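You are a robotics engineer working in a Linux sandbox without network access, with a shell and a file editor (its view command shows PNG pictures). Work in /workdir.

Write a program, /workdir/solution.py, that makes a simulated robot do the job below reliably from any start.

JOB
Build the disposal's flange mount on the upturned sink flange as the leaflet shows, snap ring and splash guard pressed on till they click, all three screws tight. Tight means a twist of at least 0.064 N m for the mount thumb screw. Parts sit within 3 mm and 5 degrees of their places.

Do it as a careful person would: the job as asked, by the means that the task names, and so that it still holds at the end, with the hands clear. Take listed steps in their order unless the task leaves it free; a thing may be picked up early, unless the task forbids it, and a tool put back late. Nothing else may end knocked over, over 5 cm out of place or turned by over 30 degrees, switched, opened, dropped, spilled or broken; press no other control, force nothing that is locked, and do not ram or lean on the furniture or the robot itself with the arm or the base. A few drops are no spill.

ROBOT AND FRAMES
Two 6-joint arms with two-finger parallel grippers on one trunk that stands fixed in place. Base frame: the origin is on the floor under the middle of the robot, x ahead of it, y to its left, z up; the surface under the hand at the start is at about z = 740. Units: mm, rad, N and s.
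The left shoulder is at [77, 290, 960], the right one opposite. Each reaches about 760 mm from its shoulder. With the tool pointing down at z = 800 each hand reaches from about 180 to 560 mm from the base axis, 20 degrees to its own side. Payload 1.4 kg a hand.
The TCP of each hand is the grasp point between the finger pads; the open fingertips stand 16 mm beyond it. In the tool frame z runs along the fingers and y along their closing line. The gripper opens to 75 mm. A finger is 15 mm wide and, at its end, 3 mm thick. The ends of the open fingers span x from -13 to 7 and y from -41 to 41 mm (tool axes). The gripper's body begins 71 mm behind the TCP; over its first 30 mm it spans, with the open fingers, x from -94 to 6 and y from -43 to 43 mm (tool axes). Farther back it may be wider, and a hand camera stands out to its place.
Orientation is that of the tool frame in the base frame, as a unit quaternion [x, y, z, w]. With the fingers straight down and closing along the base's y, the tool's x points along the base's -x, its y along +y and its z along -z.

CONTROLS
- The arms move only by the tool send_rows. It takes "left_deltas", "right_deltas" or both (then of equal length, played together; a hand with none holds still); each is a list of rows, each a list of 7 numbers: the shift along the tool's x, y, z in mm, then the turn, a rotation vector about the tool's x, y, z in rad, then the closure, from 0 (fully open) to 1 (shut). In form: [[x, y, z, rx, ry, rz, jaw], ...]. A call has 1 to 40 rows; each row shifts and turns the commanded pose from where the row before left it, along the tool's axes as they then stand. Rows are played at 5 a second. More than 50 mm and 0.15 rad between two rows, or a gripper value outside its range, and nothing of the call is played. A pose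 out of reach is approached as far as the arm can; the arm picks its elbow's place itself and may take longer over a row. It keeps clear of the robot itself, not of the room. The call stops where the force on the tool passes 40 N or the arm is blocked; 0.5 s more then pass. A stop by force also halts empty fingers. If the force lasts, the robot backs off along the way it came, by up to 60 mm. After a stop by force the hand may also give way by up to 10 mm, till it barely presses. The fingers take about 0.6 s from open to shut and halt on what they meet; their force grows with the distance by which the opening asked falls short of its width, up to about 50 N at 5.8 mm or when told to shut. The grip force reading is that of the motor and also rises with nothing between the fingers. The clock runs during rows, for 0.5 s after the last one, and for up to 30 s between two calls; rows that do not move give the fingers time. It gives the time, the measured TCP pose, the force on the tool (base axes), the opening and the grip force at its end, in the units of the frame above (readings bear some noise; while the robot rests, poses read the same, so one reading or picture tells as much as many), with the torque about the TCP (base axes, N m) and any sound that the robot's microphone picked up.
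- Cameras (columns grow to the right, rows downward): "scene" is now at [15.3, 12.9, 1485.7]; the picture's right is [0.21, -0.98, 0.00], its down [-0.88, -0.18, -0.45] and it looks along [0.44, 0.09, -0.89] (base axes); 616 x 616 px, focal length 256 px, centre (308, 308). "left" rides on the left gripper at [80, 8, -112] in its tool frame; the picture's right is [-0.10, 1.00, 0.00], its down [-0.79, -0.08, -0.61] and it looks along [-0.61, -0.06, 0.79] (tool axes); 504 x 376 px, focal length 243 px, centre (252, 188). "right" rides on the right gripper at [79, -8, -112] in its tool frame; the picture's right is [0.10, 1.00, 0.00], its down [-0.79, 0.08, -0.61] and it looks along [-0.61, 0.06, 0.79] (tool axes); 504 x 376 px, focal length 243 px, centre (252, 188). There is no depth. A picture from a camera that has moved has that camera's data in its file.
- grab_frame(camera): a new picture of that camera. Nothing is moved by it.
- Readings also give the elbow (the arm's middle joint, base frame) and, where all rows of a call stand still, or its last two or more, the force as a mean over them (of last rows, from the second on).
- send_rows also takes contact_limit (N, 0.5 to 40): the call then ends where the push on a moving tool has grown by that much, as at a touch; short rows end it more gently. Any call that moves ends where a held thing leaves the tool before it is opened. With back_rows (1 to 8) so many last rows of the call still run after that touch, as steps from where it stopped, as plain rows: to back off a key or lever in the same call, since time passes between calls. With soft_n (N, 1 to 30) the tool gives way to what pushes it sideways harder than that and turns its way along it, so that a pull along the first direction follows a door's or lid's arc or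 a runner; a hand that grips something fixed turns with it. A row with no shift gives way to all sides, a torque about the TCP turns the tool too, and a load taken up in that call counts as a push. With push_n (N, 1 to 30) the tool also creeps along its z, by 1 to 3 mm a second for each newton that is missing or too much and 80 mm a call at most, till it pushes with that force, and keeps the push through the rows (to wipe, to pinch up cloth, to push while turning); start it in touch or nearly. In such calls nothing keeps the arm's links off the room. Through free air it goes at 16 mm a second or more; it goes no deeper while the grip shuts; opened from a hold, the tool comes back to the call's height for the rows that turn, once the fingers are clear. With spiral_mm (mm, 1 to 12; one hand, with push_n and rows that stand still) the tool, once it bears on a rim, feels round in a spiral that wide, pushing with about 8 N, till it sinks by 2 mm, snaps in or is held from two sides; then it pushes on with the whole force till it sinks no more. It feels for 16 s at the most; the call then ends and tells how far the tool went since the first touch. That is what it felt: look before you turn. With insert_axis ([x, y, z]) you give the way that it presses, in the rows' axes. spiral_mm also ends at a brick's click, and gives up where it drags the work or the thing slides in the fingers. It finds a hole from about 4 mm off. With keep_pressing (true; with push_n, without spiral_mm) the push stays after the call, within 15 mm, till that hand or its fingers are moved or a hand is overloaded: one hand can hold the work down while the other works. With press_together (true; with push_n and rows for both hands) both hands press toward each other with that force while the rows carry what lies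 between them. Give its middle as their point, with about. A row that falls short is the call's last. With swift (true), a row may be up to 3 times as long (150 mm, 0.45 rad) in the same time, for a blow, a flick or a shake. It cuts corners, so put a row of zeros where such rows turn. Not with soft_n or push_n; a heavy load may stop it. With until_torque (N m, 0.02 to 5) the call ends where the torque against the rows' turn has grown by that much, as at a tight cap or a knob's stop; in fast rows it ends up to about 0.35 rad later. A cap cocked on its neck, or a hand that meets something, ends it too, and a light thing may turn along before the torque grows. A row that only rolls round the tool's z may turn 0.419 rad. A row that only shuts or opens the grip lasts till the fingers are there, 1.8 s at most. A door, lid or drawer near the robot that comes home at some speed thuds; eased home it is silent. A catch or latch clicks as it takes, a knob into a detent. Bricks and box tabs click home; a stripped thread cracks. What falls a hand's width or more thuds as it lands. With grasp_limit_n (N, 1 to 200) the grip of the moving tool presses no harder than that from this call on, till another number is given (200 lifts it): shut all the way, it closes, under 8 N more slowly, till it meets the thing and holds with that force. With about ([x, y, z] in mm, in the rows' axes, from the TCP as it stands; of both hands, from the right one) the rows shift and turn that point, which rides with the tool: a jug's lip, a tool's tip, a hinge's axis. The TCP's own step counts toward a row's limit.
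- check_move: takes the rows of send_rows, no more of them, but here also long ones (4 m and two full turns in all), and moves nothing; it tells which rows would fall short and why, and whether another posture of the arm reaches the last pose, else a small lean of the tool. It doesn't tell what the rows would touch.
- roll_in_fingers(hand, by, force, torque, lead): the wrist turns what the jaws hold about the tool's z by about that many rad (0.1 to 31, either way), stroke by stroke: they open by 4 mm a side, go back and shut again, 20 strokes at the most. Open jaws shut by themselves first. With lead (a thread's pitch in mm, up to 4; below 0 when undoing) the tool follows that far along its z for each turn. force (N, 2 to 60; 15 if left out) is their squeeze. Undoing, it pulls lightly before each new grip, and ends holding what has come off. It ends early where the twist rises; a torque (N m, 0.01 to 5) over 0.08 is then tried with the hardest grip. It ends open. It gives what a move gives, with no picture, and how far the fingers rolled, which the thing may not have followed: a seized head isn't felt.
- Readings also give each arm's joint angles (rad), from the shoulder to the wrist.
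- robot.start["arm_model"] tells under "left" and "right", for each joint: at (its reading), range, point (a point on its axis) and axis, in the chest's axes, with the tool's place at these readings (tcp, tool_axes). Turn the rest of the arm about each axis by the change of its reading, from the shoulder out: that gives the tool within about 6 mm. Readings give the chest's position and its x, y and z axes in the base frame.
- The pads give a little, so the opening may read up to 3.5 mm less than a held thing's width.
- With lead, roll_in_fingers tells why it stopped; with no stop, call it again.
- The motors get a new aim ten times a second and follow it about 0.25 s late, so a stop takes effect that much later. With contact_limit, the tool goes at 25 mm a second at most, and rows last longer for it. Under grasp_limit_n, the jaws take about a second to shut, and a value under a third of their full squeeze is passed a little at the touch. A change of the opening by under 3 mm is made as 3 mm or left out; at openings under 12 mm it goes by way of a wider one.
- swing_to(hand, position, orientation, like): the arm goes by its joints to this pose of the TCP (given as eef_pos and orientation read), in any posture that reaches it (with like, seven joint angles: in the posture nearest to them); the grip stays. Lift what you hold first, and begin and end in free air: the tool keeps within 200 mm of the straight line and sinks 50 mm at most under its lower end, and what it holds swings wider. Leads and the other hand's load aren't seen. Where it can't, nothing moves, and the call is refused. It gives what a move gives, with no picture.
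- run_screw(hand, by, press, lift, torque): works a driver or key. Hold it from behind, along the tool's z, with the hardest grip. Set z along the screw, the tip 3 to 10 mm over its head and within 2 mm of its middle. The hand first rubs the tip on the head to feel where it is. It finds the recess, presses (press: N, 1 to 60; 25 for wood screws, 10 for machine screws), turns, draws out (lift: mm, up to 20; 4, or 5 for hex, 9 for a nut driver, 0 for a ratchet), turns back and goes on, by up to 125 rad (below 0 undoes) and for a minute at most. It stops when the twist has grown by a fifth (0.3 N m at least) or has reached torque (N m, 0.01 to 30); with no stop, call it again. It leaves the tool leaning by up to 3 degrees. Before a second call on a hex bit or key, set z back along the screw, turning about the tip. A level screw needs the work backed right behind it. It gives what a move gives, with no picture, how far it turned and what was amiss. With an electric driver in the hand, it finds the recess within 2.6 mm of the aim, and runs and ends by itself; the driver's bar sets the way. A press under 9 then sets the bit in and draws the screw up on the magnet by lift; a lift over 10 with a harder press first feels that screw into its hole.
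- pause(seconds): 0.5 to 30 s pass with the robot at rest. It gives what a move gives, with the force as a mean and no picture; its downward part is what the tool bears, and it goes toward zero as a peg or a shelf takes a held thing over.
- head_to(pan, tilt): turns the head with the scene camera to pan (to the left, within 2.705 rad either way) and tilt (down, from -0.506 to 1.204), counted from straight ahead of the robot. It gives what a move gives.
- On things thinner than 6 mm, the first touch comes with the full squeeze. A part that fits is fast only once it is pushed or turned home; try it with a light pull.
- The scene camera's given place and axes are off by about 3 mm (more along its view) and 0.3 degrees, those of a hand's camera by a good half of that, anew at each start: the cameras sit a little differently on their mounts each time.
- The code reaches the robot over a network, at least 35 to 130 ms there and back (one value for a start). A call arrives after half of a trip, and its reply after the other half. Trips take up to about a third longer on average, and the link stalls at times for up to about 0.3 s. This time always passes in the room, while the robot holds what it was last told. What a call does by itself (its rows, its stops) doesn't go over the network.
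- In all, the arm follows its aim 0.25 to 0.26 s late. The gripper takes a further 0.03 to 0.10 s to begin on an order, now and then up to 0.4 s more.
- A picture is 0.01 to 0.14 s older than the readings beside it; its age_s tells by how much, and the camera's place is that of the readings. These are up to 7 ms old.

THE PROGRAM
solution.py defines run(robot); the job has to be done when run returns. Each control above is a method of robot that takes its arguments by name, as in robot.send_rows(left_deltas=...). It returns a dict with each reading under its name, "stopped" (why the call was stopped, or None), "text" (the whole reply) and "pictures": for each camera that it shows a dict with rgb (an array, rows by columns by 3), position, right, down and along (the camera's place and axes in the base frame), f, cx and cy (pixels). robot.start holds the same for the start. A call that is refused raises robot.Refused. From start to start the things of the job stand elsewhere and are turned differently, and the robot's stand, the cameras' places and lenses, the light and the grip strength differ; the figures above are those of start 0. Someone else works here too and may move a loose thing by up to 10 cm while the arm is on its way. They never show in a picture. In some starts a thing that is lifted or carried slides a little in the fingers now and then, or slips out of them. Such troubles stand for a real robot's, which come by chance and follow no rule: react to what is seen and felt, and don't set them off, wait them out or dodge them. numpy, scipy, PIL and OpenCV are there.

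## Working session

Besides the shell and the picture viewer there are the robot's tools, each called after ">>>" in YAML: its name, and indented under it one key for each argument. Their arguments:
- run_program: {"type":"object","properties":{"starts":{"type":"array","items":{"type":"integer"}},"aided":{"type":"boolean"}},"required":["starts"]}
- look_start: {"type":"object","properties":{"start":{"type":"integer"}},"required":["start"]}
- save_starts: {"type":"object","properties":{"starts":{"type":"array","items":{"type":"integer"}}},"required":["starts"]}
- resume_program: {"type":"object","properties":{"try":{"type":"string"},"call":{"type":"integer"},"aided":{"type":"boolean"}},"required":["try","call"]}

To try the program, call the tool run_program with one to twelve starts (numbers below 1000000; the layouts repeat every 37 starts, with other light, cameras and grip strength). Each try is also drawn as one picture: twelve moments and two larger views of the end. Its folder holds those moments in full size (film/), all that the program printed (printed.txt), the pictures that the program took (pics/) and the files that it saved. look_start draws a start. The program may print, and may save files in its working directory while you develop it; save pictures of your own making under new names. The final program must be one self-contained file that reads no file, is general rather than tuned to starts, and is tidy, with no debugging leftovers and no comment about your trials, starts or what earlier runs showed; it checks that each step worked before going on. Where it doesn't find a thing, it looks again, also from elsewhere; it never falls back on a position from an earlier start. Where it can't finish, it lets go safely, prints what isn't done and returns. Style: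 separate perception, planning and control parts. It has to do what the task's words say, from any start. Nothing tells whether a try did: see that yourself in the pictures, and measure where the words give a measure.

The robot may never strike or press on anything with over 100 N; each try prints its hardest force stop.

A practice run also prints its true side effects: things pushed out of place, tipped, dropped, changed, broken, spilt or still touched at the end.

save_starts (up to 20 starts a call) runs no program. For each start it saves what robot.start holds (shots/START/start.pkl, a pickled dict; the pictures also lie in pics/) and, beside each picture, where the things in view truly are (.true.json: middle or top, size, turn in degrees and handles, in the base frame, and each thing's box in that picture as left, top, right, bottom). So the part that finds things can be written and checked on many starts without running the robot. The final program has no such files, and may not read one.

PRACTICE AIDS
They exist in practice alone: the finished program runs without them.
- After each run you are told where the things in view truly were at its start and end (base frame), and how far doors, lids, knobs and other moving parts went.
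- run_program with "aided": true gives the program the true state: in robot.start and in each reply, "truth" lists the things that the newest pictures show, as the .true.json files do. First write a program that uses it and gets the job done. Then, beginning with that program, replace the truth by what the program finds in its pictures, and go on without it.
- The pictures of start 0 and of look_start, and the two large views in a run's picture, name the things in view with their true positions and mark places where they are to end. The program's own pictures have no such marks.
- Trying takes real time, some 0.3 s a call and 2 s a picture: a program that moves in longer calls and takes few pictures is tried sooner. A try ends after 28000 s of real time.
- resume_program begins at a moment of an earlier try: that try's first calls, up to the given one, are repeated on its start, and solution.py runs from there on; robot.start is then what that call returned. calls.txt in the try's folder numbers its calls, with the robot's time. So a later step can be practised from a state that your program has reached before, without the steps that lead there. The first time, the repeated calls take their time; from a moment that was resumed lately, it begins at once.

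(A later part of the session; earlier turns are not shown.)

```bash
cd /workdir; r=$(ls -t runs | head -1); cat runs/$r/out.txt | cut -c1-180 | tail -82
```

```text
aim err [  3.64  -1.33   5.73 -14.54  -5.5   -3.44]
plain 0 20.2 [ -0.7   -1.44  -3.79   7.23  10.64 -13.75] [ -5.08 -18.43  12.08  -6.48  -1.99   8.67]
plain 1 32.3 [  0.7   -1.54  -3.89   7.71  13.45 -10.99] [ -3.4  -24.96  21.54 -12.14  -1.25   7.59]
plain 2 44.5 [  0.4   -2.14  -2.89   6.26   5.09 -10.93] [ -6.21 -16.43  13.18  -4.09  -3.47   4.73]
plain 3 56.6 [  0.8   -2.04  -2.89   8.86  11.82 -10.98] [ -5.27 -23.49  23.98 -15.03  -2.97   5.71]
swift 0 66.0 [  2.1   -1.74  -2.69   7.42   3.43 -13.7 ] [ -4.01 -20.31  20.32  -6.39  -5.22   9.7 ]
swift 1 75.5 [ 1.07 -2.24 -2.78  0.85  6.1  -9.29] [ -3.31 -17.37  14.05  -2.57   1.85   5.97]
swift 2 84.9 [  1.39  -3.3   -2.65  -2.77   9.15 -13.73] [ -3.43 -21.72  20.42  -5.82   6.43  10.29]
swift 3 94.4 [ 1.   -2.64 -2.79  3.48  5.6  -6.51] [ -5.56 -17.77  15.11  -3.9   -0.75   0.95]
exact 0 98.9 [ 0.9  -2.34 -2.69  3.96  8.39 -6.53] [ -4.61 -19.15  17.55  -7.71   0.     1.92]
exact 1 103.4 [ 0.8  -2.94 -2.89  2.33  7.21 -9.3 ] [ -5.72 -19.12  16.41  -4.86   0.98   3.59]
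exact 2 108.0 [ 1.9  -2.44 -2.89  3.95  8.38 -8.17] [ -3.68 -22.99  22.57  -8.9    0.     4.49]
exact 3 112.5 [  1.7   -3.34  -2.79   2.32   7.18 -13.73] [ -5.6  -23.06  22.87  -7.42   0.99   8.13]
resync [-1.2 -0.6 -0.7  0.   0.  -0. ] [1.1 0.3 0.8]
after 0 125.4 [-0.7  -0.94 -3.09  5.6   9.52 -9.32] [ -3.46 -14.53   8.97  -5.52  -1.     5.86]
after 1 137.6 [ -0.8   -0.94  -3.49   8.38   9.01 -13.74] [ -4.75 -15.96   9.96  -5.83  -3.73   8.99]
```

```bash
cd /workdir; ls; ls src dev runs; wc -l src/* dev/*; cat mk.sh
```

```text
__pycache__
dev
m.png
m2.png
mk.sh
pics
runs
shots
solution.py
src
start0
dev:
base.py
cal.py
cal2.py
cams0.pkl
cams1.pkl
cams9.pkl
devtools.py
e1.py
e2.py
e3.py
e4.py
e5.py
fing.py
fit.py
geo.py
geo_backup.png
geo_gasket.png
geo_guard.png
geo_mount.png
geo_rtray.png
geo_screw.png
geo_snap.png
kin.py
lib.py
mont.py
obs.pkl
pm.py
t.py
t2.py
tab.py
top.py
viz.py
vm.py
x0.py
x1.py
x10.py
x2.py
x3.py
x4.py
x5.py
x6.py
x7.py
x8.py
x9.py
z2.py
zoom.py

runs:
002_start1
004_start0
005_start0
006_start26
007_start17
007_start36
007_start7
008_start17
008_start7
009_start17
009_start7
010_start7
011_start7
012_start7
013_start7
014_start7
015_start7
016_start7
017_start7
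018_start7
019_start7
020_start7
021_start7
022_start7
023_start7
024_start7
025_start7
026_start7
027_start7
028_start7

src:
a_geometry.py
b_shapes.py
c_view.py
g_arm.py
k_hand.py
      82 src/a_geometry.py
     198 src/b_shapes.py
     121 src/c_view.py
     144 src/g_arm.py
     146 src/k_hand.py
     121 dev/base.py
      21 dev/cal.py
      36 dev/cal2.py
      47 dev/cams0.pkl
      50 dev/cams1.pkl
      58 dev/cams9.pkl
      29 dev/devtools.py
      17 dev/e1.py
      30 dev/e2.py
      26 dev/e3.py
      16 dev/e4.py
      33 dev/e5.py
      40 dev/fing.py
      80 dev/fit.py
      78 dev/geo.py
    4951 dev/geo_backup.png
    6072 dev/geo_gasket.png
    5001 dev/geo_guard.png
    5865 dev/geo_mount.png
    5943 dev/geo_rtray.png
    3147 dev/geo_screw.png
    5537 dev/geo_snap.png
      29 dev/kin.py
      25 dev/lib.py
      15 dev/mont.py
     562 dev/obs.pkl
      18 dev/pm.py
      15 dev/t.py
      27 dev/t2.py
      12 dev/tab.py
      13 dev/top.py
      20 dev/viz.py
      16 dev/vm.py
     119 dev/x0.py
      12 dev/x1.py
      18 dev/x10.py
      18 dev/x2.py
      27 dev/x3.py
      40 dev/x4.py
      16 dev/x5.py
      15 dev/x6.py
      12 dev/x7.py
      35 dev/x8.py
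      23 dev/x9.py
      15 dev/z2.py
      33 dev/zoom.py
   39024 total
#!/bin/sh
cd /workdir; cat src/[a-y]_*.py dev/devtools.py "$@" > solution.py; python3 -m py_compile solution.py && echo built
```

```bash
cd /workdir; cat src/a_geometry.py src/b_shapes.py src/c_view.py
```

```text
"""Builds the disposal's flange mount on the upturned sink flange.

Units are mm, rad and N. A pose is a 4 x 4 matrix. The parts of this file:
geometry, perception, planning, control, and the job itself.
"""
import itertools
import math

import cv2
import numpy as np
from scipy.spatial.transform import Rotation

# ======================================================================
# Geometry
# ======================================================================

TABLE = 740.0
UP = np.array([0.0, 0.0, 1.0])
DEG = math.pi / 180


def rotation(vector):
    return cv2.Rodrigues(np.array(vector, float))[0]


def rotation_vector(matrix):
    return Rotation.from_matrix(matrix[:3, :3]).as_rotvec()


def pose(matrix=np.eye(3), place=(0, 0, 0)):
    result = np.eye(4)
    result[:3, :3], result[:3, 3] = matrix[:3, :3], place
    return result


def shift(x, y, z):
    return pose(place=(x, y, z))


def turn(x=0.0, y=0.0, z=0.0):
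    return pose(rotation((x, y, z)))


def level(x, y, z, yaw):
    return pose(rotation((0, 0, yaw)), (x, y, z))


def inverse(frame):
    return pose(frame[:3, :3].T, -frame[:3, :3].T @ frame[:3, 3])


def apply(frame, points):
    return np.asarray(points, float) @ frame[:3, :3].T + frame[:3, 3]


def nudged(frame, step):
    """The frame, shifted by step[:3] and turned about its origin by step[3:]."""
    return pose(rotation(step[3:]) @ frame[:3, :3], frame[:3, 3] + step[:3])


def offset(frame, origin):
    """The step that nudges origin to frame."""
    return np.r_[frame[:3, 3] - origin[:3, 3], rotation_vector(frame[:3, :3] @ origin[:3, :3].T)]


def yaw_of(frame):
    return math.atan2(frame[1, 0] - frame[0, 1], frame[0, 0] + frame[1, 1])


def tilt_of(frame):
    return math.acos(min(1.0, abs(frame[2, 2])))


def wrap(angle, period=2 * math.pi):
    return (angle + period / 2) % period - period / 2


def norm(vector):
    return float(np.linalg.norm(vector))


DOWN = turn(y=math.pi)


# ======================================================================
# Perception: what the things look like
# ======================================================================

# How an edge differs from its outside, in brightness, warmth and greenness.
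ANY, BRIGHT, DARK = (0, 0, 0), (1, 0, 0), (-1, 0, 0)
WARM, COOL, GREEN, NOT_GREEN = (0, 1, 0), (0, -1, 0), (0, 0, 1), (0, 0, -1)
# An edge counts always, where its wall faces the camera, or where it faces away.
ALWAYS, FRONT, BACK = 0, 1, -1


class Shape:
    """Points on a thing's edges, and the solid rings that may hide them."""

    def __init__(self):
        self.rows, self.posts, self.solids = np.zeros((0, 14)), [], []

    def _add(self, points, tangents, normals, look, side, key):
        tail = np.tile([*look, side, key], (len(points), 1))
        self.rows = np.vstack([self.rows, np.hstack([points, tangents, normals, tail])])

    def circle(self, radius, z, look, side=ALWAYS, centre=(0, 0), hole=False, key=False, gap=1.0):
        count = max(12, int(round(radius)) * 2)
        angle = np.arange(count)[::int(gap)] * 2 * math.pi / count
        out = np.c_[np.cos(angle), np.sin(angle), 0 * angle]
        self._add(radius * out + [*centre, z], np.cross(UP, out), -out if hole else out, look, side, key)

    def line(self, start, end, normal, look, side=ALWAYS, count=5, key=False):
        start, end = np.array(start, float), np.array(end, float)
        share = (np.arange(count)[:, None] + 1) / (count + 1)
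        ones = np.ones((count, 1))
        self._add(start + share * (end - start), ones * (end - start) / norm(end - start),
                  ones * normal, look, side, key)

    def rectangle(self, x0, x1, y0, y1, z, look, side=ALWAYS, count=20, key=False, corner=0):
        for x, out in ((x0, -1), (x1, 1)):
            self.line((x, y0 + corner, z), (x, y1 - corner, z), (out, 0, 0), look, side, count, key)
        for y, out in ((y0, -1), (y1, 1)):
            self.line((x0 + corner, y, z), (x1 - corner, y, z), (0, out, 0), look, side, count, key)

    def wall(self, radius, bottom, top, look, **options):
        """The outline of a round wall: its foot in front and its top behind."""
        self.circle(radius, bottom, look, FRONT, **options)
        self.circle(radius, top, look, BACK, **options)

    def post(self, radius, bottom, top, look, centre=(0, 0), count=5, key=False):
        """An upright cylinder, whose side edges depend on the viewpoint."""
        self.posts.append((np.array(centre, float), radius, bottom, top, look, count, key))

    def solid(self, inner, outer, bottom, top, centre=(0, 0)):
        self.solids.append((np.array(centre, float), inner, outer, bottom, top))

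    def hides(self, points, eye, slack=0.3):
        hidden, ray = np.zeros(len(points), bool), eye - points
        rise = np.where(np.abs(ray[:, 2]) < 1e-6, 1e-6, ray[:, 2])
        for centre, inner, outer, bottom, top in self.solids:
            a, b = (bottom + slack - points[:, 2]) / rise, (top - slack - points[:, 2]) / rise
            enter, leave = np.maximum(np.minimum(a, b), 0), np.minimum(np.maximum(a, b), 1)
            start, run = points[:, :2] - centre, ray[:, :2]
            closest = np.clip(-(start * run).sum(1) / ((run * run).sum(1) + 1e-9), enter, leave)
            near, first, last = (np.hypot(*(start + run * t[:, None]).T) for t in (closest, enter, leave))
            hidden |= (leave > enter) & (near < outer - slack) & (np.maximum(first, last) > inner + slack)
        return hidden

    def edges(self, eye):
        """The rows of the edge points that can be seen from eye."""
        sides = Shape()
        for centre, radius, bottom, top, look, count, key in self.posts:
            towards = eye[:2] - centre
            if norm(towards) > 3 * radius:
                for sign in (-1, 1):
                    angle = math.atan2(towards[1], towards[0]) + sign * math.acos(radius / norm(towards))
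                    out = np.array([math.cos(angle), math.sin(angle)])
                    foot = centre + radius * out
                    sides.line((*foot, bottom), (*foot, top), (*out, 0), look, count=count, key=key)
        rows = np.vstack([self.rows, sides.rows])
        facing = ((eye - rows[:, :3]) * rows[:, 6:9]).sum(1)
        return rows[(rows[:, 12] * facing >= 0) & ~self.hides(rows[:, :3], eye)]


NECK_RADIUS, NECK_BORE, NECK_TOP, PLATE_TOP = 42.0, 39.0, 74.0, 32.0
LUG_RING, LUG_TOP = 56.6, 16.0
LUG_ANGLES = np.array([90, 210, 330]) * DEG
SCREW_LENGTH = 50.5


def board_shape():
    shape = Shape()
    shape.rectangle(-100, 100, -100, 100, 30, WARM, BACK)
    shape.rectangle(-100, 100, -100, 100, 0, WARM, FRONT, count=10)
    shape.rectangle(-82, 82, -82, 82, PLATE_TOP, COOL, BACK)
    shape.rectangle(-82, 82, -82, 82, 30, COOL, FRONT)
    shape.circle(NECK_BORE, NECK_TOP, BRIGHT, hole=True, key=True)
    shape.solid(NECK_BORE, NECK_RADIUS, 30, NECK_TOP)
    return shape


def tray_shape():
    shape = Shape()
    shape.rectangle(-125, 125, -165, 165, 12, GREEN, BACK, corner=15)
    shape.rectangle(-125, 125, -165, 165, 0, GREEN, FRONT, corner=15)
    return shape


def tabbed_ring_shape(inner, outer, half_width, tab_inner, tab_outer, height, look):
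    """A flat ring with an upright tab on its x axis."""
    shape, thickness, middle = Shape(), 2.8, (tab_inner + tab_outer) / 2
    shape.wall(outer, 0, thickness, look)
    shape.wall(inner, 0, thickness, look, hole=True)
    shape.solid(inner, outer, 0, thickness)
    for sign in (-1, 1):
        y, out = sign * half_width, (0, sign, 0)
        shape.line((middle, y, thickness), (middle, y, height), out, look, count=4, key=True)
        if tab_inner > outer:
            shape.line((outer, y, 0), (tab_outer, y, 0), out, look, FRONT, key=True)
            shape.line((outer, y, thickness), (tab_inner, y, thickness), out, look, BACK, key=True)
    shape.line((tab_outer, -half_width, height), (tab_outer, half_width, height), (1, 0, 0), look, BACK, key=True)
    shape.line((tab_inner, -half_width, height), (tab_inner, half_width, height), (-1, 0, 0), look, BACK, key=True)
    return shape


def backup_ring_shape():
    shape = Shape()
    shape.circle(68.5, 12.5, ANY)
    shape.circle(64.8, 12.5, ANY, FRONT, hole=True)
    shape.circle(64.8, 2.5, ANY, FRONT, hole=True)
    shape.wall(42.9, 0.3, 2.5, ANY, hole=True)
    shape.solid(42.9, 68.5, 0, 2.5)
    shape.solid(64.8, 68.5, 0, 12.5)
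    return shape


def mounting_ring_shape():
    shape = Shape()
    shape.wall(50.6, 0, 14, WARM)
    shape.wall(42.5, 0, 14, WARM, hole=True)
    shape.circle(50.6, 14, BRIGHT, FRONT)
    shape.solid(42.5, 50.6, 0, 14)
    for angle in LUG_ANGLES:
        centre = LUG_RING * np.array([math.cos(angle), math.sin(angle)])
        shape.wall(7.1, 0, LUG_TOP, WARM, centre=centre, key=True)
        shape.circle(3.2, LUG_TOP - 0.5, BRIGHT, centre=centre, hole=True, key=True)
        shape.post(7.1, 0, LUG_TOP, WARM, centre, count=3, key=True)
        shape.solid(3.6, 7.1, 0, LUG_TOP, centre)
    return shape


def guard_shape():
    shape = Shape()
    shape.wall(42.5, 8, 11.2, DARK)
    shape.circle(38.2, 21, DARK, BACK)
    shape.circle(38.2, 21, BRIGHT, FRONT)
    shape.circle(33, 21, BRIGHT, FRONT, hole=True)
    shape.circle(33, 3.5, DARK, FRONT, hole=True)
    shape.wall(5.4, 0, 3.5, DARK, hole=True, key=True)
    shape.solid(33, 38.2, 0, 21)
    shape.solid(33, 42.5, 8, 11.2)
    return shape


def screw_shape(sleeve=False):
    shape = Shape()
    shape.circle(9.7, SCREW_LENGTH, NOT_GREEN if sleeve else ANY, key=True)
    shape.circle(9.7, 42, ANY, FRONT)
    shape.post(9.7, 42, SCREW_LENGTH, ANY, count=3)
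    shape.post(2.8, 17, 42, ANY, count=7)
    shape.circle(5, 17, ANY)
    shape.solid(-1, 9.7, 42, SCREW_LENGTH)
    shape.solid(-1, 2.8, 0, SCREW_LENGTH)
    shape.solid(-1, 5, 15, 17)
    if sleeve:
        shape.post(7.3, -3, 15, DARK)
        shape.wall(7.3, -3, 15, DARK)
    else:
        shape.post(2.8, 0, 15, ANY, count=6)
        shape.circle(2.5, 0, ANY, FRONT)
    return shape


BOARD, TRAY = board_shape(), tray_shape()
GASKET = tabbed_ring_shape(42.0, 60.1, 8.1, 72.6, 75.8, 16, WARM)
SNAP_RING = tabbed_ring_shape(42.55, 47, 7.2, 45, 48.3, 14.5, DARK)
BACKUP_RING, MOUNTING_RING, GUARD = backup_ring_shape(), mounting_ring_shape(), guard_shape()
SCREW, SCREW_IN_SLEEVE = screw_shape(), screw_shape(sleeve=True)


def finger_shape(opening):
    shape = Shape()
    for sign in (-1, 1):
        def at(x, y, z):
            return x, sign * (opening / 2 + y), z
        shape.line(at(6.6, 2.08, 14), at(6.4, 6.21, -8), (0, sign, 0), DARK, count=12)
        shape.line(at(6.6, 7.34, -14), at(6.6, 20.35, -45), (0, sign, 0), DARK, count=12)
        shape.line(at(-16.3, -0.28, 0), at(-44, 1.67, -30), (0, -sign, 0), DARK, count=12)
        shape.line(at(4.6, 0.3, 16.4), at(4.6, 2.2, 16.4), (0.8, 0, 0.6), DARK, count=3)
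    return shape


# ======================================================================
# Perception: pictures and edge fits
# ======================================================================

# The left hand's outline in its own picture, with the jaws open and shut.
HAND_OPEN = np.array([(188, 160), (165, 190), (95, 252), (82, 274), (130, 345), (150, 376), (370, 376),
                      (410, 335), (446, 276), (412, 230), (340, 175), (317, 149), (313, 165), (328, 262),
                      (258, 268), (258, 300), (194, 300), (194, 175)], float)
HAND_SHUT = np.array([(250, 155), (238, 182), (188, 245), (148, 278), (130, 345), (150, 376), (385, 376),
                      (398, 335), (385, 290), (312, 238), (264, 182), (253, 155), (250, 170), (252, 262),
                      (252, 268), (252, 300), (252, 300), (252, 170)], float)


class View:
    """A hand camera's picture with the camera's pose."""

    def __init__(self, picture, camera, side, opening):
        self.camera, self.focal = camera, picture["f"]
        self.middle = np.array([picture["cx"], picture["cy"]], float)
        image = cv2.GaussianBlur(picture["rgb"].astype(np.float32), (0, 0), 0.6)
        red, green, blue = cv2.split(image)
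        total = red + green + blue + 30
        self.channels = np.dstack([np.sqrt(total / 765), (red - blue) / total,
                                   (1.5 * green - 0.75 * (red + blue)) / total])
        self.size = np.array(image.shape[1::-1])
        outline = HAND_SHUT + (HAND_OPEN - HAND_SHUT) * opening / 75
        if side == "right":
            outline = outline * [-1, 1] + [self.size[0], 0]
        hand = cv2.fillPoly(np.zeros(image.shape[:2], np.uint8), [outline.round().astype(np.int32)], 1)
        self.blocked = cv2.dilate(hand, cv2.getStructuringElement(cv2.MORPH_ELLIPSE, (11, 11))) > 0
        self.blocked[:3] = self.blocked[-3:] = self.blocked[:, :3] = self.blocked[:, -3:] = True

    @property
    def eye(self):
        return self.camera[:3, 3]

    def project(self, points):
        local = (points - self.eye) @ self.camera[:3, :3]
        depth = np.where(local[..., 2:] > 10, local[..., 2:], 1e-3)
        return local[..., :2] / depth * self.focal + self.middle

    def shows(self, pixels):
        index = np.clip(pixels, 0, self.size - 1).astype(int)
        return ~self.blocked[index[..., 1], index[..., 0]]

    def sample(self, pixels):
        return cv2.remap(self.channels, np.clip(pixels - 0.5, -9, 999).astype(np.float32), None,
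                         cv2.INTER_CUBIC, borderMode=cv2.BORDER_REPLICATE)

    def expect(self, shape, frame, others=()):
        """The edge points in view: their rows, pixels and outward directions."""
        rows = shape.edges(apply(inverse(frame), self.eye))
        points = apply(frame, rows[:, :3])
        pixels = self.project(points)
        seen = self.shows(pixels)
        for other, place in others:
            back = inverse(place)
            seen &= ~other.hides(apply(back, points), apply(back, self.eye), slack=-1.0)
        rows, points, pixels = rows[seen], points[seen], pixels[seen]
        along = self.project(points + 0.1 * rows[:, 3:6] @ frame[:3, :3].T) - pixels
        outside = self.project(points + 0.1 * rows[:, 6:9] @ frame[:3, :3].T) - pixels
        out = along[:, ::-1] * [1, -1] / (np.linalg.norm(along, axis=1, keepdims=True) + 1e-12)
        return rows, pixels, out * np.where((out * outside).sum(1, keepdims=True) < 0, -1, 1)

    def find_edges(self, looks, pixels, out, spread):
        """For each point, the distance to the likeliest edge across it, and a weight."""
        if not len(pixels):
            return np.zeros(0), np.zeros(0)
        reach = math.ceil(2.5 * spread) + 1.5
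        steps = np.arange(-reach, reach + 0.1, 0.5)
        grid = pixels[:, None] + steps[None, :, None] * out[:, None]
        beside = (out[:, ::-1] * [1, -1])[:, None]
        profile = sum(self.sample(grid + k * beside) for k in (-1, 0, 1)) / 3
        change = profile[:, :-2] - profile[:, 2:]
        edge = np.where(looks.any(1)[:, None], (change * looks[:, None]).sum(2), np.linalg.norm(change, axis=2))
        before, here, after, steps = edge[:, :-2], edge[:, 1:-1], edge[:, 2:], steps[2:-2]
        peak = (here >= before) & (here > after) & (here > 0.01)
        merit = np.where(peak, np.sqrt(np.abs(here)) * np.exp(-0.5 * (steps / spread) ** 2), 0)
        best = (np.arange(len(pixels)), merit.argmax(1))
        bend = np.minimum(before[best] - 2 * here[best] + after[best], -1e-9)
        distance = steps[best[1]] + np.clip(0.25 * (before[best] - after[best]) / bend, -0.5, 0.5)
        return distance, np.where(merit[best] > 0, np.minimum(1, here[best] / 0.035), 0)

    def sensitivity(self, points, out, origin):
        """How the points move across their edges as their thing is nudged."""
        local = (points - self.eye) @ self.camera[:3, :3]
        gain = np.c_[out, -(out * local[:, :2]).sum(1) / local[:, 2]] * self.focal / local[:, 2:]
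        gain = gain @ self.camera[:3, :3].T
        return np.c_[gain, np.cross(points - origin, gain)]


class Fit:
    """A fitted pose, its information matrix, and the share of its edges that the picture bears out."""

    def __init__(self, frame, information, rows, agrees):
        self.frame, self.information, self.count = frame, information, len(rows)
        key = rows[:, 13] > 0
        self.support = agrees.mean() if len(rows) else 0.0
        self.key_count, self.key_support = key.sum(), agrees[key].mean() if key.any() else 0.0


def fit_shape(view, shape, frame, leeway, spreads=(4, 2.5, 1.5, 1, 1), others=(), prior=None):
    """Fits a shape to the picture's edges; leeway is the spread of the six nudges about the prior."""
    prior = frame if prior is None else prior
    stiffness = np.diag(1 / np.array(leeway, float) ** 2)
    for spread in spreads:
        rows, pixels, out = view.expect(shape, frame, others)
        distance, strength = view.find_edges(rows[:, 9:12], pixels, out, spread)
        target = pixels + distance[:, None] * out
        scale = max(0.35, 0.35 * spread)
        for _ in range(3):
            points = apply(frame, rows[:, :3])
            miss = ((target - view.project(points)) * out).sum(1)
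            weight = strength / (1 + (miss / scale) ** 2) / (2 * scale) ** 2
            slope = view.sensitivity(points, out, frame[:3, 3])
            information = slope.T @ (slope * weight[:, None])
            pull = slope.T @ (weight * miss) + stiffness @ offset(prior, frame)
            frame = nudged(frame, np.linalg.solve(information + stiffness, pull))
    return Fit(frame, information, rows, (strength > 0.3) * np.exp(-0.5 * (miss / 0.7) ** 2))
```

```bash
cd /workdir; cat src/g_arm.py src/k_hand.py dev/devtools.py
```

```text
# ======================================================================
# Planning: the arm's model
# ======================================================================

def twist(axis, point, angle):
    matrix = rotation(axis * angle)
    return pose(matrix, point - matrix @ point)


class Kinematics:
    """One arm as its motors read it: a turret, three joints in a plane, and a wrist."""

    def __init__(self, model, chest):
        self.moving = [i for i, axis in enumerate(model["axis"]) if norm(axis) > 0.5]
        self.rest, self.limits, points, axes = (np.array(model[k], float)[self.moving]
                                                for k in ("at", "range", "point", "axis"))
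        self.points, self.axes = points + chest, axes / np.linalg.norm(axes, axis=1, keepdims=True)
        self.tool = pose(Rotation.from_matrix(np.array(model["tool_axes"]).T).as_matrix(),
                         np.array(model["tcp"]) + chest)
        self.base = self.points[0]
        along = np.linalg.lstsq(np.c_[self.axes[4], -self.axes[5]], self.points[5] - self.points[4], rcond=None)[0]
        wrist = self.points[4] + along[0] * self.axes[4]
        self.wrist = apply(inverse(self.tool), wrist)
        self.ahead = np.cross(self.axes[1], UP)
        chain = np.diff([*self.points[:4], wrist], axis=0)
        self.links = chain @ self.ahead + 1j * chain[:, 2]

    def forward(self, joints):
        """The tool's pose, and a point on each joint's axis with that axis."""
        frame, points, axes = np.eye(4), [], []
        for point, axis, angle in zip(self.points, self.axes, joints - self.rest):
            points.append(apply(frame, point))
            axes.append(frame[:3, :3] @ axis)
            frame = frame @ twist(axis, point, angle)
        return frame @ self.tool, np.array(points), np.array(axes)

    def solve(self, target):
        """The joint angles for a pose with the elbow up, or None beyond the arm's length."""
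        wrist = apply(target, self.wrist) - self.base
        heading = math.atan2(wrist[1], wrist[0])
        ahead = np.array([math.cos(heading), math.sin(heading), 0])
        pointing, resting = target[:3, 2], self.tool[:3, 2]
        pitch = -np.angle(complex(pointing @ ahead, pointing[2]) / complex(resting @ self.ahead, resting[2]))
        span = complex(wrist @ ahead, wrist[2]) - self.links[0] - self.links[3] * np.exp(-1j * pitch)
        upper, fore, length = abs(self.links[1]), abs(self.links[2]), abs(span)
        if not 30 < length < upper + fore - 0.01:
            return None
        raised = np.angle(span) + math.acos((upper ** 2 + length ** 2 - fore ** 2) / (2 * upper * length))
        shoulder = -wrap(raised - np.angle(self.links[1]))
        elbow = -wrap(np.angle((span - upper * np.exp(1j * raised)) / self.links[2])) - shoulder
        turret = wrap(heading - math.atan2(self.ahead[1], self.ahead[0])) * self.axes[0, 2]
        left = rotation(self.axes[1] * -pitch) @ rotation(self.axes[0] * -turret) @ target[:3, :3]
        swing = math.atan2(np.cross(resting, left[:, 2]) @ self.axes[4], resting @ left[:, 2])
        roll = rotation_vector(rotation(self.axes[4] * -swing) @ left @ self.tool[:3, :3].T) @ self.axes[5]
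        joints = self.rest + [turret, shoulder, elbow, pitch - shoulder - elbow, swing, roll]
        joints[5] = wrap(joints[5])
        return joints

    def margin(self, joints):
        """How far the joints are from their limits and the elbow from being straight."""
        if joints is None:
            return -1.0
        return min((joints - self.limits[:, 0]).min(), (self.limits[:, 1] - joints).min(), joints[2] - 0.3)


class Calibration:
    """Learns where the tool truly is from pictures of things that lie level at a known height.

    Unknown are the joints' zeros, the wrist's sag, the shoulder's pose and the camera's mount,
    and for each labelled thing its place and turn on the table.
    """

    SPREAD = np.array([0.005, 0.02, 0.02, 0.05, 0.05, 0.025, 0.007, 0.007,
                       3, 3, 5, 0.008, 0.012, 0.002, 0.6, 0.6, 0.8, 0.002, 0.002, 0.002])
    EXPECTED = np.array([0, 0.018, -0.01, 0, 0, 0, 0.011, 0.019, 0, 0, 0, 0, -0.012, 0, 0, 0, 0, 0, 0, 0])
    SLACK = np.array([0.0033, 0.0005, 0, 0.0002, 0.0008, 0.0008])
    NOISE = np.diag(np.array([0.8, 0.8, 1.2, 0.003, 0.003, 0.003]) ** 2)

    def __init__(self, kinematics, mount):
        self.kinematics, self.mount = kinematics, mount
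        self.values, self.sightings, self.places = self.EXPECTED.copy(), [], {}

    def _model(self, joints, strain):
        tool, points, axes = self.kinematics.forward(joints)
        weight = np.cross(apply(tool, (-35, 0, -100)) - points[3:5], (0, 0, -0.01))
        load = (weight * axes[3:5]).sum(1)
        angles = self.values[:6] - self.SLACK * strain
        angles[3:5] += self.values[6:8] * load
        error = shift(*self.values[8:11]) @ twist(self.values[11:14], points[0], 1.0)
        for axis, point, angle in zip(axes, points, angles):
            error = error @ twist(axis, point, angle)
        return error @ tool, points, axes, load

    def tool(self, joints, strain=0.0):
        """The tool's true pose; strain is the way, from -1 to 1, that each motor last pulled."""
        return self._model(joints, strain)[0]

    def camera(self, tool):
        return tool @ nudged(self.mount, self.values[14:20])

    def joints_for(self, target, strain=0.0, guess=None):
        joints = self.kinematics.solve(target) if guess is None else guess
        for _ in range(3):
            if joints is None:
                return None
            joints = self.kinematics.solve(
                self.kinematics.forward(joints)[0] @ inverse(self.tool(joints, strain)) @ target)
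        return joints

    def learn(self, joints, strain, camera, fit, height, label):
        covariance = 3 * np.linalg.inv(fit.information + 1e-4 * np.eye(6)) + self.NOISE
        self.places.setdefault(label, level(*fit.frame[:2, 3], height, yaw_of(fit.frame)))
        self.sightings.append((joints, strain, inverse(camera) @ fit.frame, np.linalg.inv(covariance), label))
        for robust in (False, True, True):
            self._improve(robust)

    def _improve(self, robust):
        labels, count = list(self.places), len(self.values)
        size = count + 3 * len(labels)
        normal, pull = 1e-6 * np.eye(size), np.zeros(size)
        normal[:count, :count] += np.diag(1 / self.SPREAD ** 2)
        pull[:count] = (self.EXPECTED - self.values) / self.SPREAD ** 2
        for joints, strain, seen, weight, label in self.sightings:
            tool, points, axes, load = self._model(joints, strain)
            camera = self.camera(tool)
            frame = camera @ seen
            miss, place = offset(frame, self.places[label]), frame[:3, 3]
            slope, column = np.zeros((6, size)), count + 3 * labels.index(label)
            slope[:, :6] = np.c_[np.cross(axes, place - points), axes].T
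            slope[:, 6:8] = slope[:, 3:5] * load
            for first, basis, pivot in ((8, np.eye(3), points[0]), (14, tool[:3, :3].T, camera[:3, 3])):
                slope[:3, first:first + 3] = basis.T
                slope[:, first + 3:first + 6] = np.c_[np.cross(basis, place - pivot), basis].T
            slope[[0, 1, 5], [column, column + 1, column + 2]] = -1
            if robust:
                weight = weight / (1 + miss @ weight @ miss / 20)
            normal += slope.T @ weight @ slope
            pull -= slope.T @ weight @ miss
        step = np.linalg.solve(normal, pull)
        self.values = self.values + step[:count]
        for label, (x, y, yaw) in zip(labels, step[count:].reshape(-1, 3)):
            self.places[label] = nudged(self.places[label], np.array([x, y, 0, 0, 0, yaw]))


# ======================================================================
# Control: one hand
# ======================================================================

class Trouble(Exception):
    """A step did not work."""


class Hand:
    """Moves one tool to true poses, allowing for the arm's errors and friction."""

    LAG = np.array([4.5, 11, 9, 6, 8, 7]) / 1000

    def __init__(self, robot, side):
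        self.robot, self.side = robot, side
        self.kinematics = Kinematics(robot.start["arm_model"][side], np.array(robot.start["chest position"]))
        self._read(robot.start)
        self.aim, self.closure = self.reading, 1 - min(self.opening, 75) / 75
        self.way = np.zeros(6)
        self.sag = np.zeros(6)
        picture = robot.start["pictures"][side]
        axes = Rotation.from_matrix(np.c_[picture["right"], picture["down"], picture["along"]]).as_matrix()
        self.calibration = Calibration(self.kinematics, inverse(self.reading) @ pose(axes, picture["position"]))

    def _read(self, reply):
        self.reply = reply
        self.reading = pose(Rotation.from_quat(reply[self.side + "_orientation"]).as_matrix(),
                            reply[self.side + "_eef_pos"])
        self.opening = reply[self.side + "_gripper_width"]
        self.force = np.array(reply[self.side + "_contact_force"])
        self.joints = self.kinematics.solve(self.reading)
        if self.joints is None:
            self.joints = np.array(reply[self.side + "_joint angles"])[self.kinematics.moving]

    @property
    def tool(self):
        return self.calibration.tool(self.joints, self.way)

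    def look(self):
        picture = self.robot.grab_frame(camera=self.side)["pictures"][self.side]
        return View(picture, self.calibration.camera(self.tool), self.side, self.opening)

    def margin(self, target):
        return self.kinematics.margin(self.calibration.joints_for(target, guess=self.joints))

    def joints_for(self, target):
        joints = self.calibration.joints_for(target, self.way, self.joints)
        if self.kinematics.margin(joints) < 0:
            raise Trouble(f"the {self.side} hand cannot reach {target[:3, 3].round()}")
        return joints

    def send(self, aims, rest=0, **options):
        """Plays rows through these aims, which are poses as the motors read them."""
        rows, last, pace = [], self.aim, 2.5 if options.get("swift") else 1
        for aim in aims:
            step = inverse(last) @ aim
            parts = math.ceil(max(1e-6, norm(step[:3, 3]) / 45, norm(rotation_vector(step)) / 0.148) / pace)
            start, change = last, offset(aim, last)
            for part in range(1, parts + 1):
                point = nudged(start, change * part / parts)
                step, last = inverse(last) @ point, point
                rows.append([*map(float, step[:3, 3]), *map(float, rotation_vector(step)), float(self.closure)])
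        rows += [[0, 0, 0, 0, 0, 0, float(self.closure)]] * rest
        for first in range(0, len(rows), 40):
            self._read(self.robot.send_rows(**{self.side + "_deltas": rows[first:first + 40]}, **options))
            if self.reply["stopped"] or "out of reach" in self.reply["text"]:
                self.aim = self.reading
                return False
        self.aim = last
        return True

    def _lead(self):
        return self.LAG * self.way + self.sag

    def follow(self, path, rest=1, **options):
        """Moves through joint angles, each motor leading by what its friction takes."""
        aims, turning, travelled = [], self.joints.copy(), np.zeros(6)
        for joints in path:
            change = joints - turning
            onward = change * self.way > 0
            back = ~onward & (np.abs(change) > 0.002)
            travelled = np.where(back, 0, travelled) + np.abs(change) * (onward | back)
            self.way = np.where(back, np.sign(change), self.way)
            turning = np.where(onward | back, joints, turning)
            aims.append(self.kinematics.forward(joints + self._lead())[0])
        arrived = self.send(aims, rest, **options)
        return arrived, travelled

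    def steps_to(self, target, stride=25.0, start=None):
        start = self.tool if start is None else start
        change = offset(target, start)
        count = max(1, math.ceil(norm(change[:3]) / stride), math.ceil(norm(change[3:]) * 250 / stride))
        return [self.joints_for(nudged(start, change * k / count)) for k in range(1, count + 1)]

    def move(self, target, stride=25.0, **options):
        """Goes straight to a pose; tells whether it was not stopped."""
        return self.follow(self.steps_to(target, stride), **options)[0]

    def swing(self, target, stride=25.0):
        """Goes to a pose by the joints, never sinking under the lower end."""
        start, goal, first = self.joints, self.joints_for(target), self.tool
        count = max(1, math.ceil(norm(target[:3, 3] - first[:3, 3]) / stride),
                    math.ceil(np.abs(goal - start).max() * 250 / stride))
        path = []
        for k in range(1, count + 1):
            joints = start + (goal - start) * k / count
            frame = self.calibration.tool(joints)
            frame[2, 3] = max(frame[2, 3], min(first[2, 3], target[2, 3]))
            lifted = self.calibration.joints_for(frame, guess=joints)
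            path.append(lifted if self.kinematics.margin(lifted) > 0 and k < count else joints)
        if not self.follow(path)[0]:
            raise Trouble(f"the {self.side} hand was stopped on its way")

    def travel(self, target, height):
        """Goes up to a clear height, across, and down to a pose."""
        def raised(frame):
            return shift(0, 0, max(0.0, height - frame[2, 3])) @ frame
        if self.tool[2, 3] < height - 5:
            self.move(raised(self.tool))
        self.swing(raised(target))
        if target[2, 3] < height:
            self.move(target)

    def settle(self, target, tolerance=0.5, run_up=15.0, tries=5, point=(0, 0, 0)):
        """Comes down on a pose again and again, till the given point of the tool stops on its mark."""
        above = self.joints_for(shift(0, 0, run_up) @ target)
        change = self.joints_for(target) - above
        way = np.where(np.abs(change) > 0.004, np.sign(change), [1, 1, -1, -1, 1, 1])
        goal = self.calibration.joints_for(target, way, self.joints)
        start = goal - way * np.maximum(np.abs(change), [0.012, 0.025, 0.025, 0.02, 0.02, 0.02])
        for attempt in range(tries):
            self.follow([self.joints_for(shift(0, 0, run_up / 2) @ self.tool), start - 0.004 * way], rest=1)
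            self.way = way
            self.send([self.kinematics.forward(start + (goal - start) * k / 3 + self._lead())[0] for k in range(4)], 1)
            self.sag += np.clip(goal - self.joints, -0.03, 0.03) / min(3.0, attempt + 1.3)
            miss = apply(self.tool, point) - apply(target, point)
            LOG('   settle', attempt, 'miss', miss, 'f', self.force)
            if norm(miss[:2]) < tolerance and abs(miss[2]) < 2 * tolerance:
                return True
        return False

    def grip(self, opening, **options):
        self.closure, self.sag = 1 - opening / 75, np.zeros(6)
        self.send([], 1, **options)
import pickle, sys, os
np.set_printoptions(precision=2, suppress=True, linewidth=200)
_out = open('out.txt', 'w')
def LOG(*a): print(*a, file=_out); _out.flush()
def truth(d, name): return [t for t in d['truth'] if t['name'] == name]
ORIGIN = {'upturned sink flange': (0, 0, -37), 'mounting ring tray': (0, 0, -11), 'backup ring tray': (0, 0, -6), 'mounting ring': (0, -6.5, -8), 'backup ring': (0, 0, -6),
          'fiber gasket': (-8, 0, -8), 'snap ring': (-1, 0, -7.5), 'splash guard': (0, 0, -10.5), 'mount thumb screw': (0, 0, -25.5)}
def true_frame(t): return level(*t['centre'], t['yaw'] * DEG) @ shift(*ORIGIN[t['name']])
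def fmt(T): return '[%.1f %.1f %.1f | yaw %.1f tilt %.1f,%.1f]' % (*T[:3, 3], yaw_of(T if T[2, 2] > 0 else T @ DOWN) / DEG, *(T[:2, 2] * np.sign(T[2, 2]) / DEG))
class Spy:
    """counts calls, logs texts, keeps truth and pictures"""
    def __init__(s, robot): s.r = robot; s.start = robot.start; s.Refused = robot.Refused; s.n = 0; s.truth = None; s.npic = 0; s.clock = 0
    def __getattr__(s, k):
        def call(**kw):
            s.n += 1
            d = getattr(s.r, k)(**kw)
            if k == 'grab_frame': s.truth = d.get('truth'); s.pic = list(d['pictures'].values())[0]; s.npic += 1
            else:
                s.clock = d.get('clock', s.clock)
                extra = [l for l in d['text'].split('\n') if not l.startswith(('clock', 'left_', 'right_', 'chest', 'head pan', 'left joints allow', 'right joints allow', 'stops so far'))]
                if extra or d['stopped']: LOG('   [%d t=%.0f %s %s]' % (s.n, s.clock, k, {a: b for a, b in kw.items() if 'deltas' not in a}), d['stopped'], extra)
            return d
        return call
def save_view(robot, view, name, items=()):
    im = cv2.resize(robot.pic['rgb'], None, fx=2, fy=2, interpolation=cv2.INTER_CUBIC)
    for shape, frame, *o in items:
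        rows, px, out = view.expect(shape, frame, *o)
        for (u, v), r in zip(px, rows): cv2.circle(im, (int((u * 2 - .5) * 16), int((v * 2 - .5) * 16)), 12, (255, 0, 255) if not r[13] else (0, 255, 255), -1, cv2.LINE_AA, 4)
    cv2.imwrite('v%04d_%s.jpg' % (robot.n, name), im[::-1, ::-1, ::-1], [cv2.IMWRITE_JPEG_QUALITY, 92])
```

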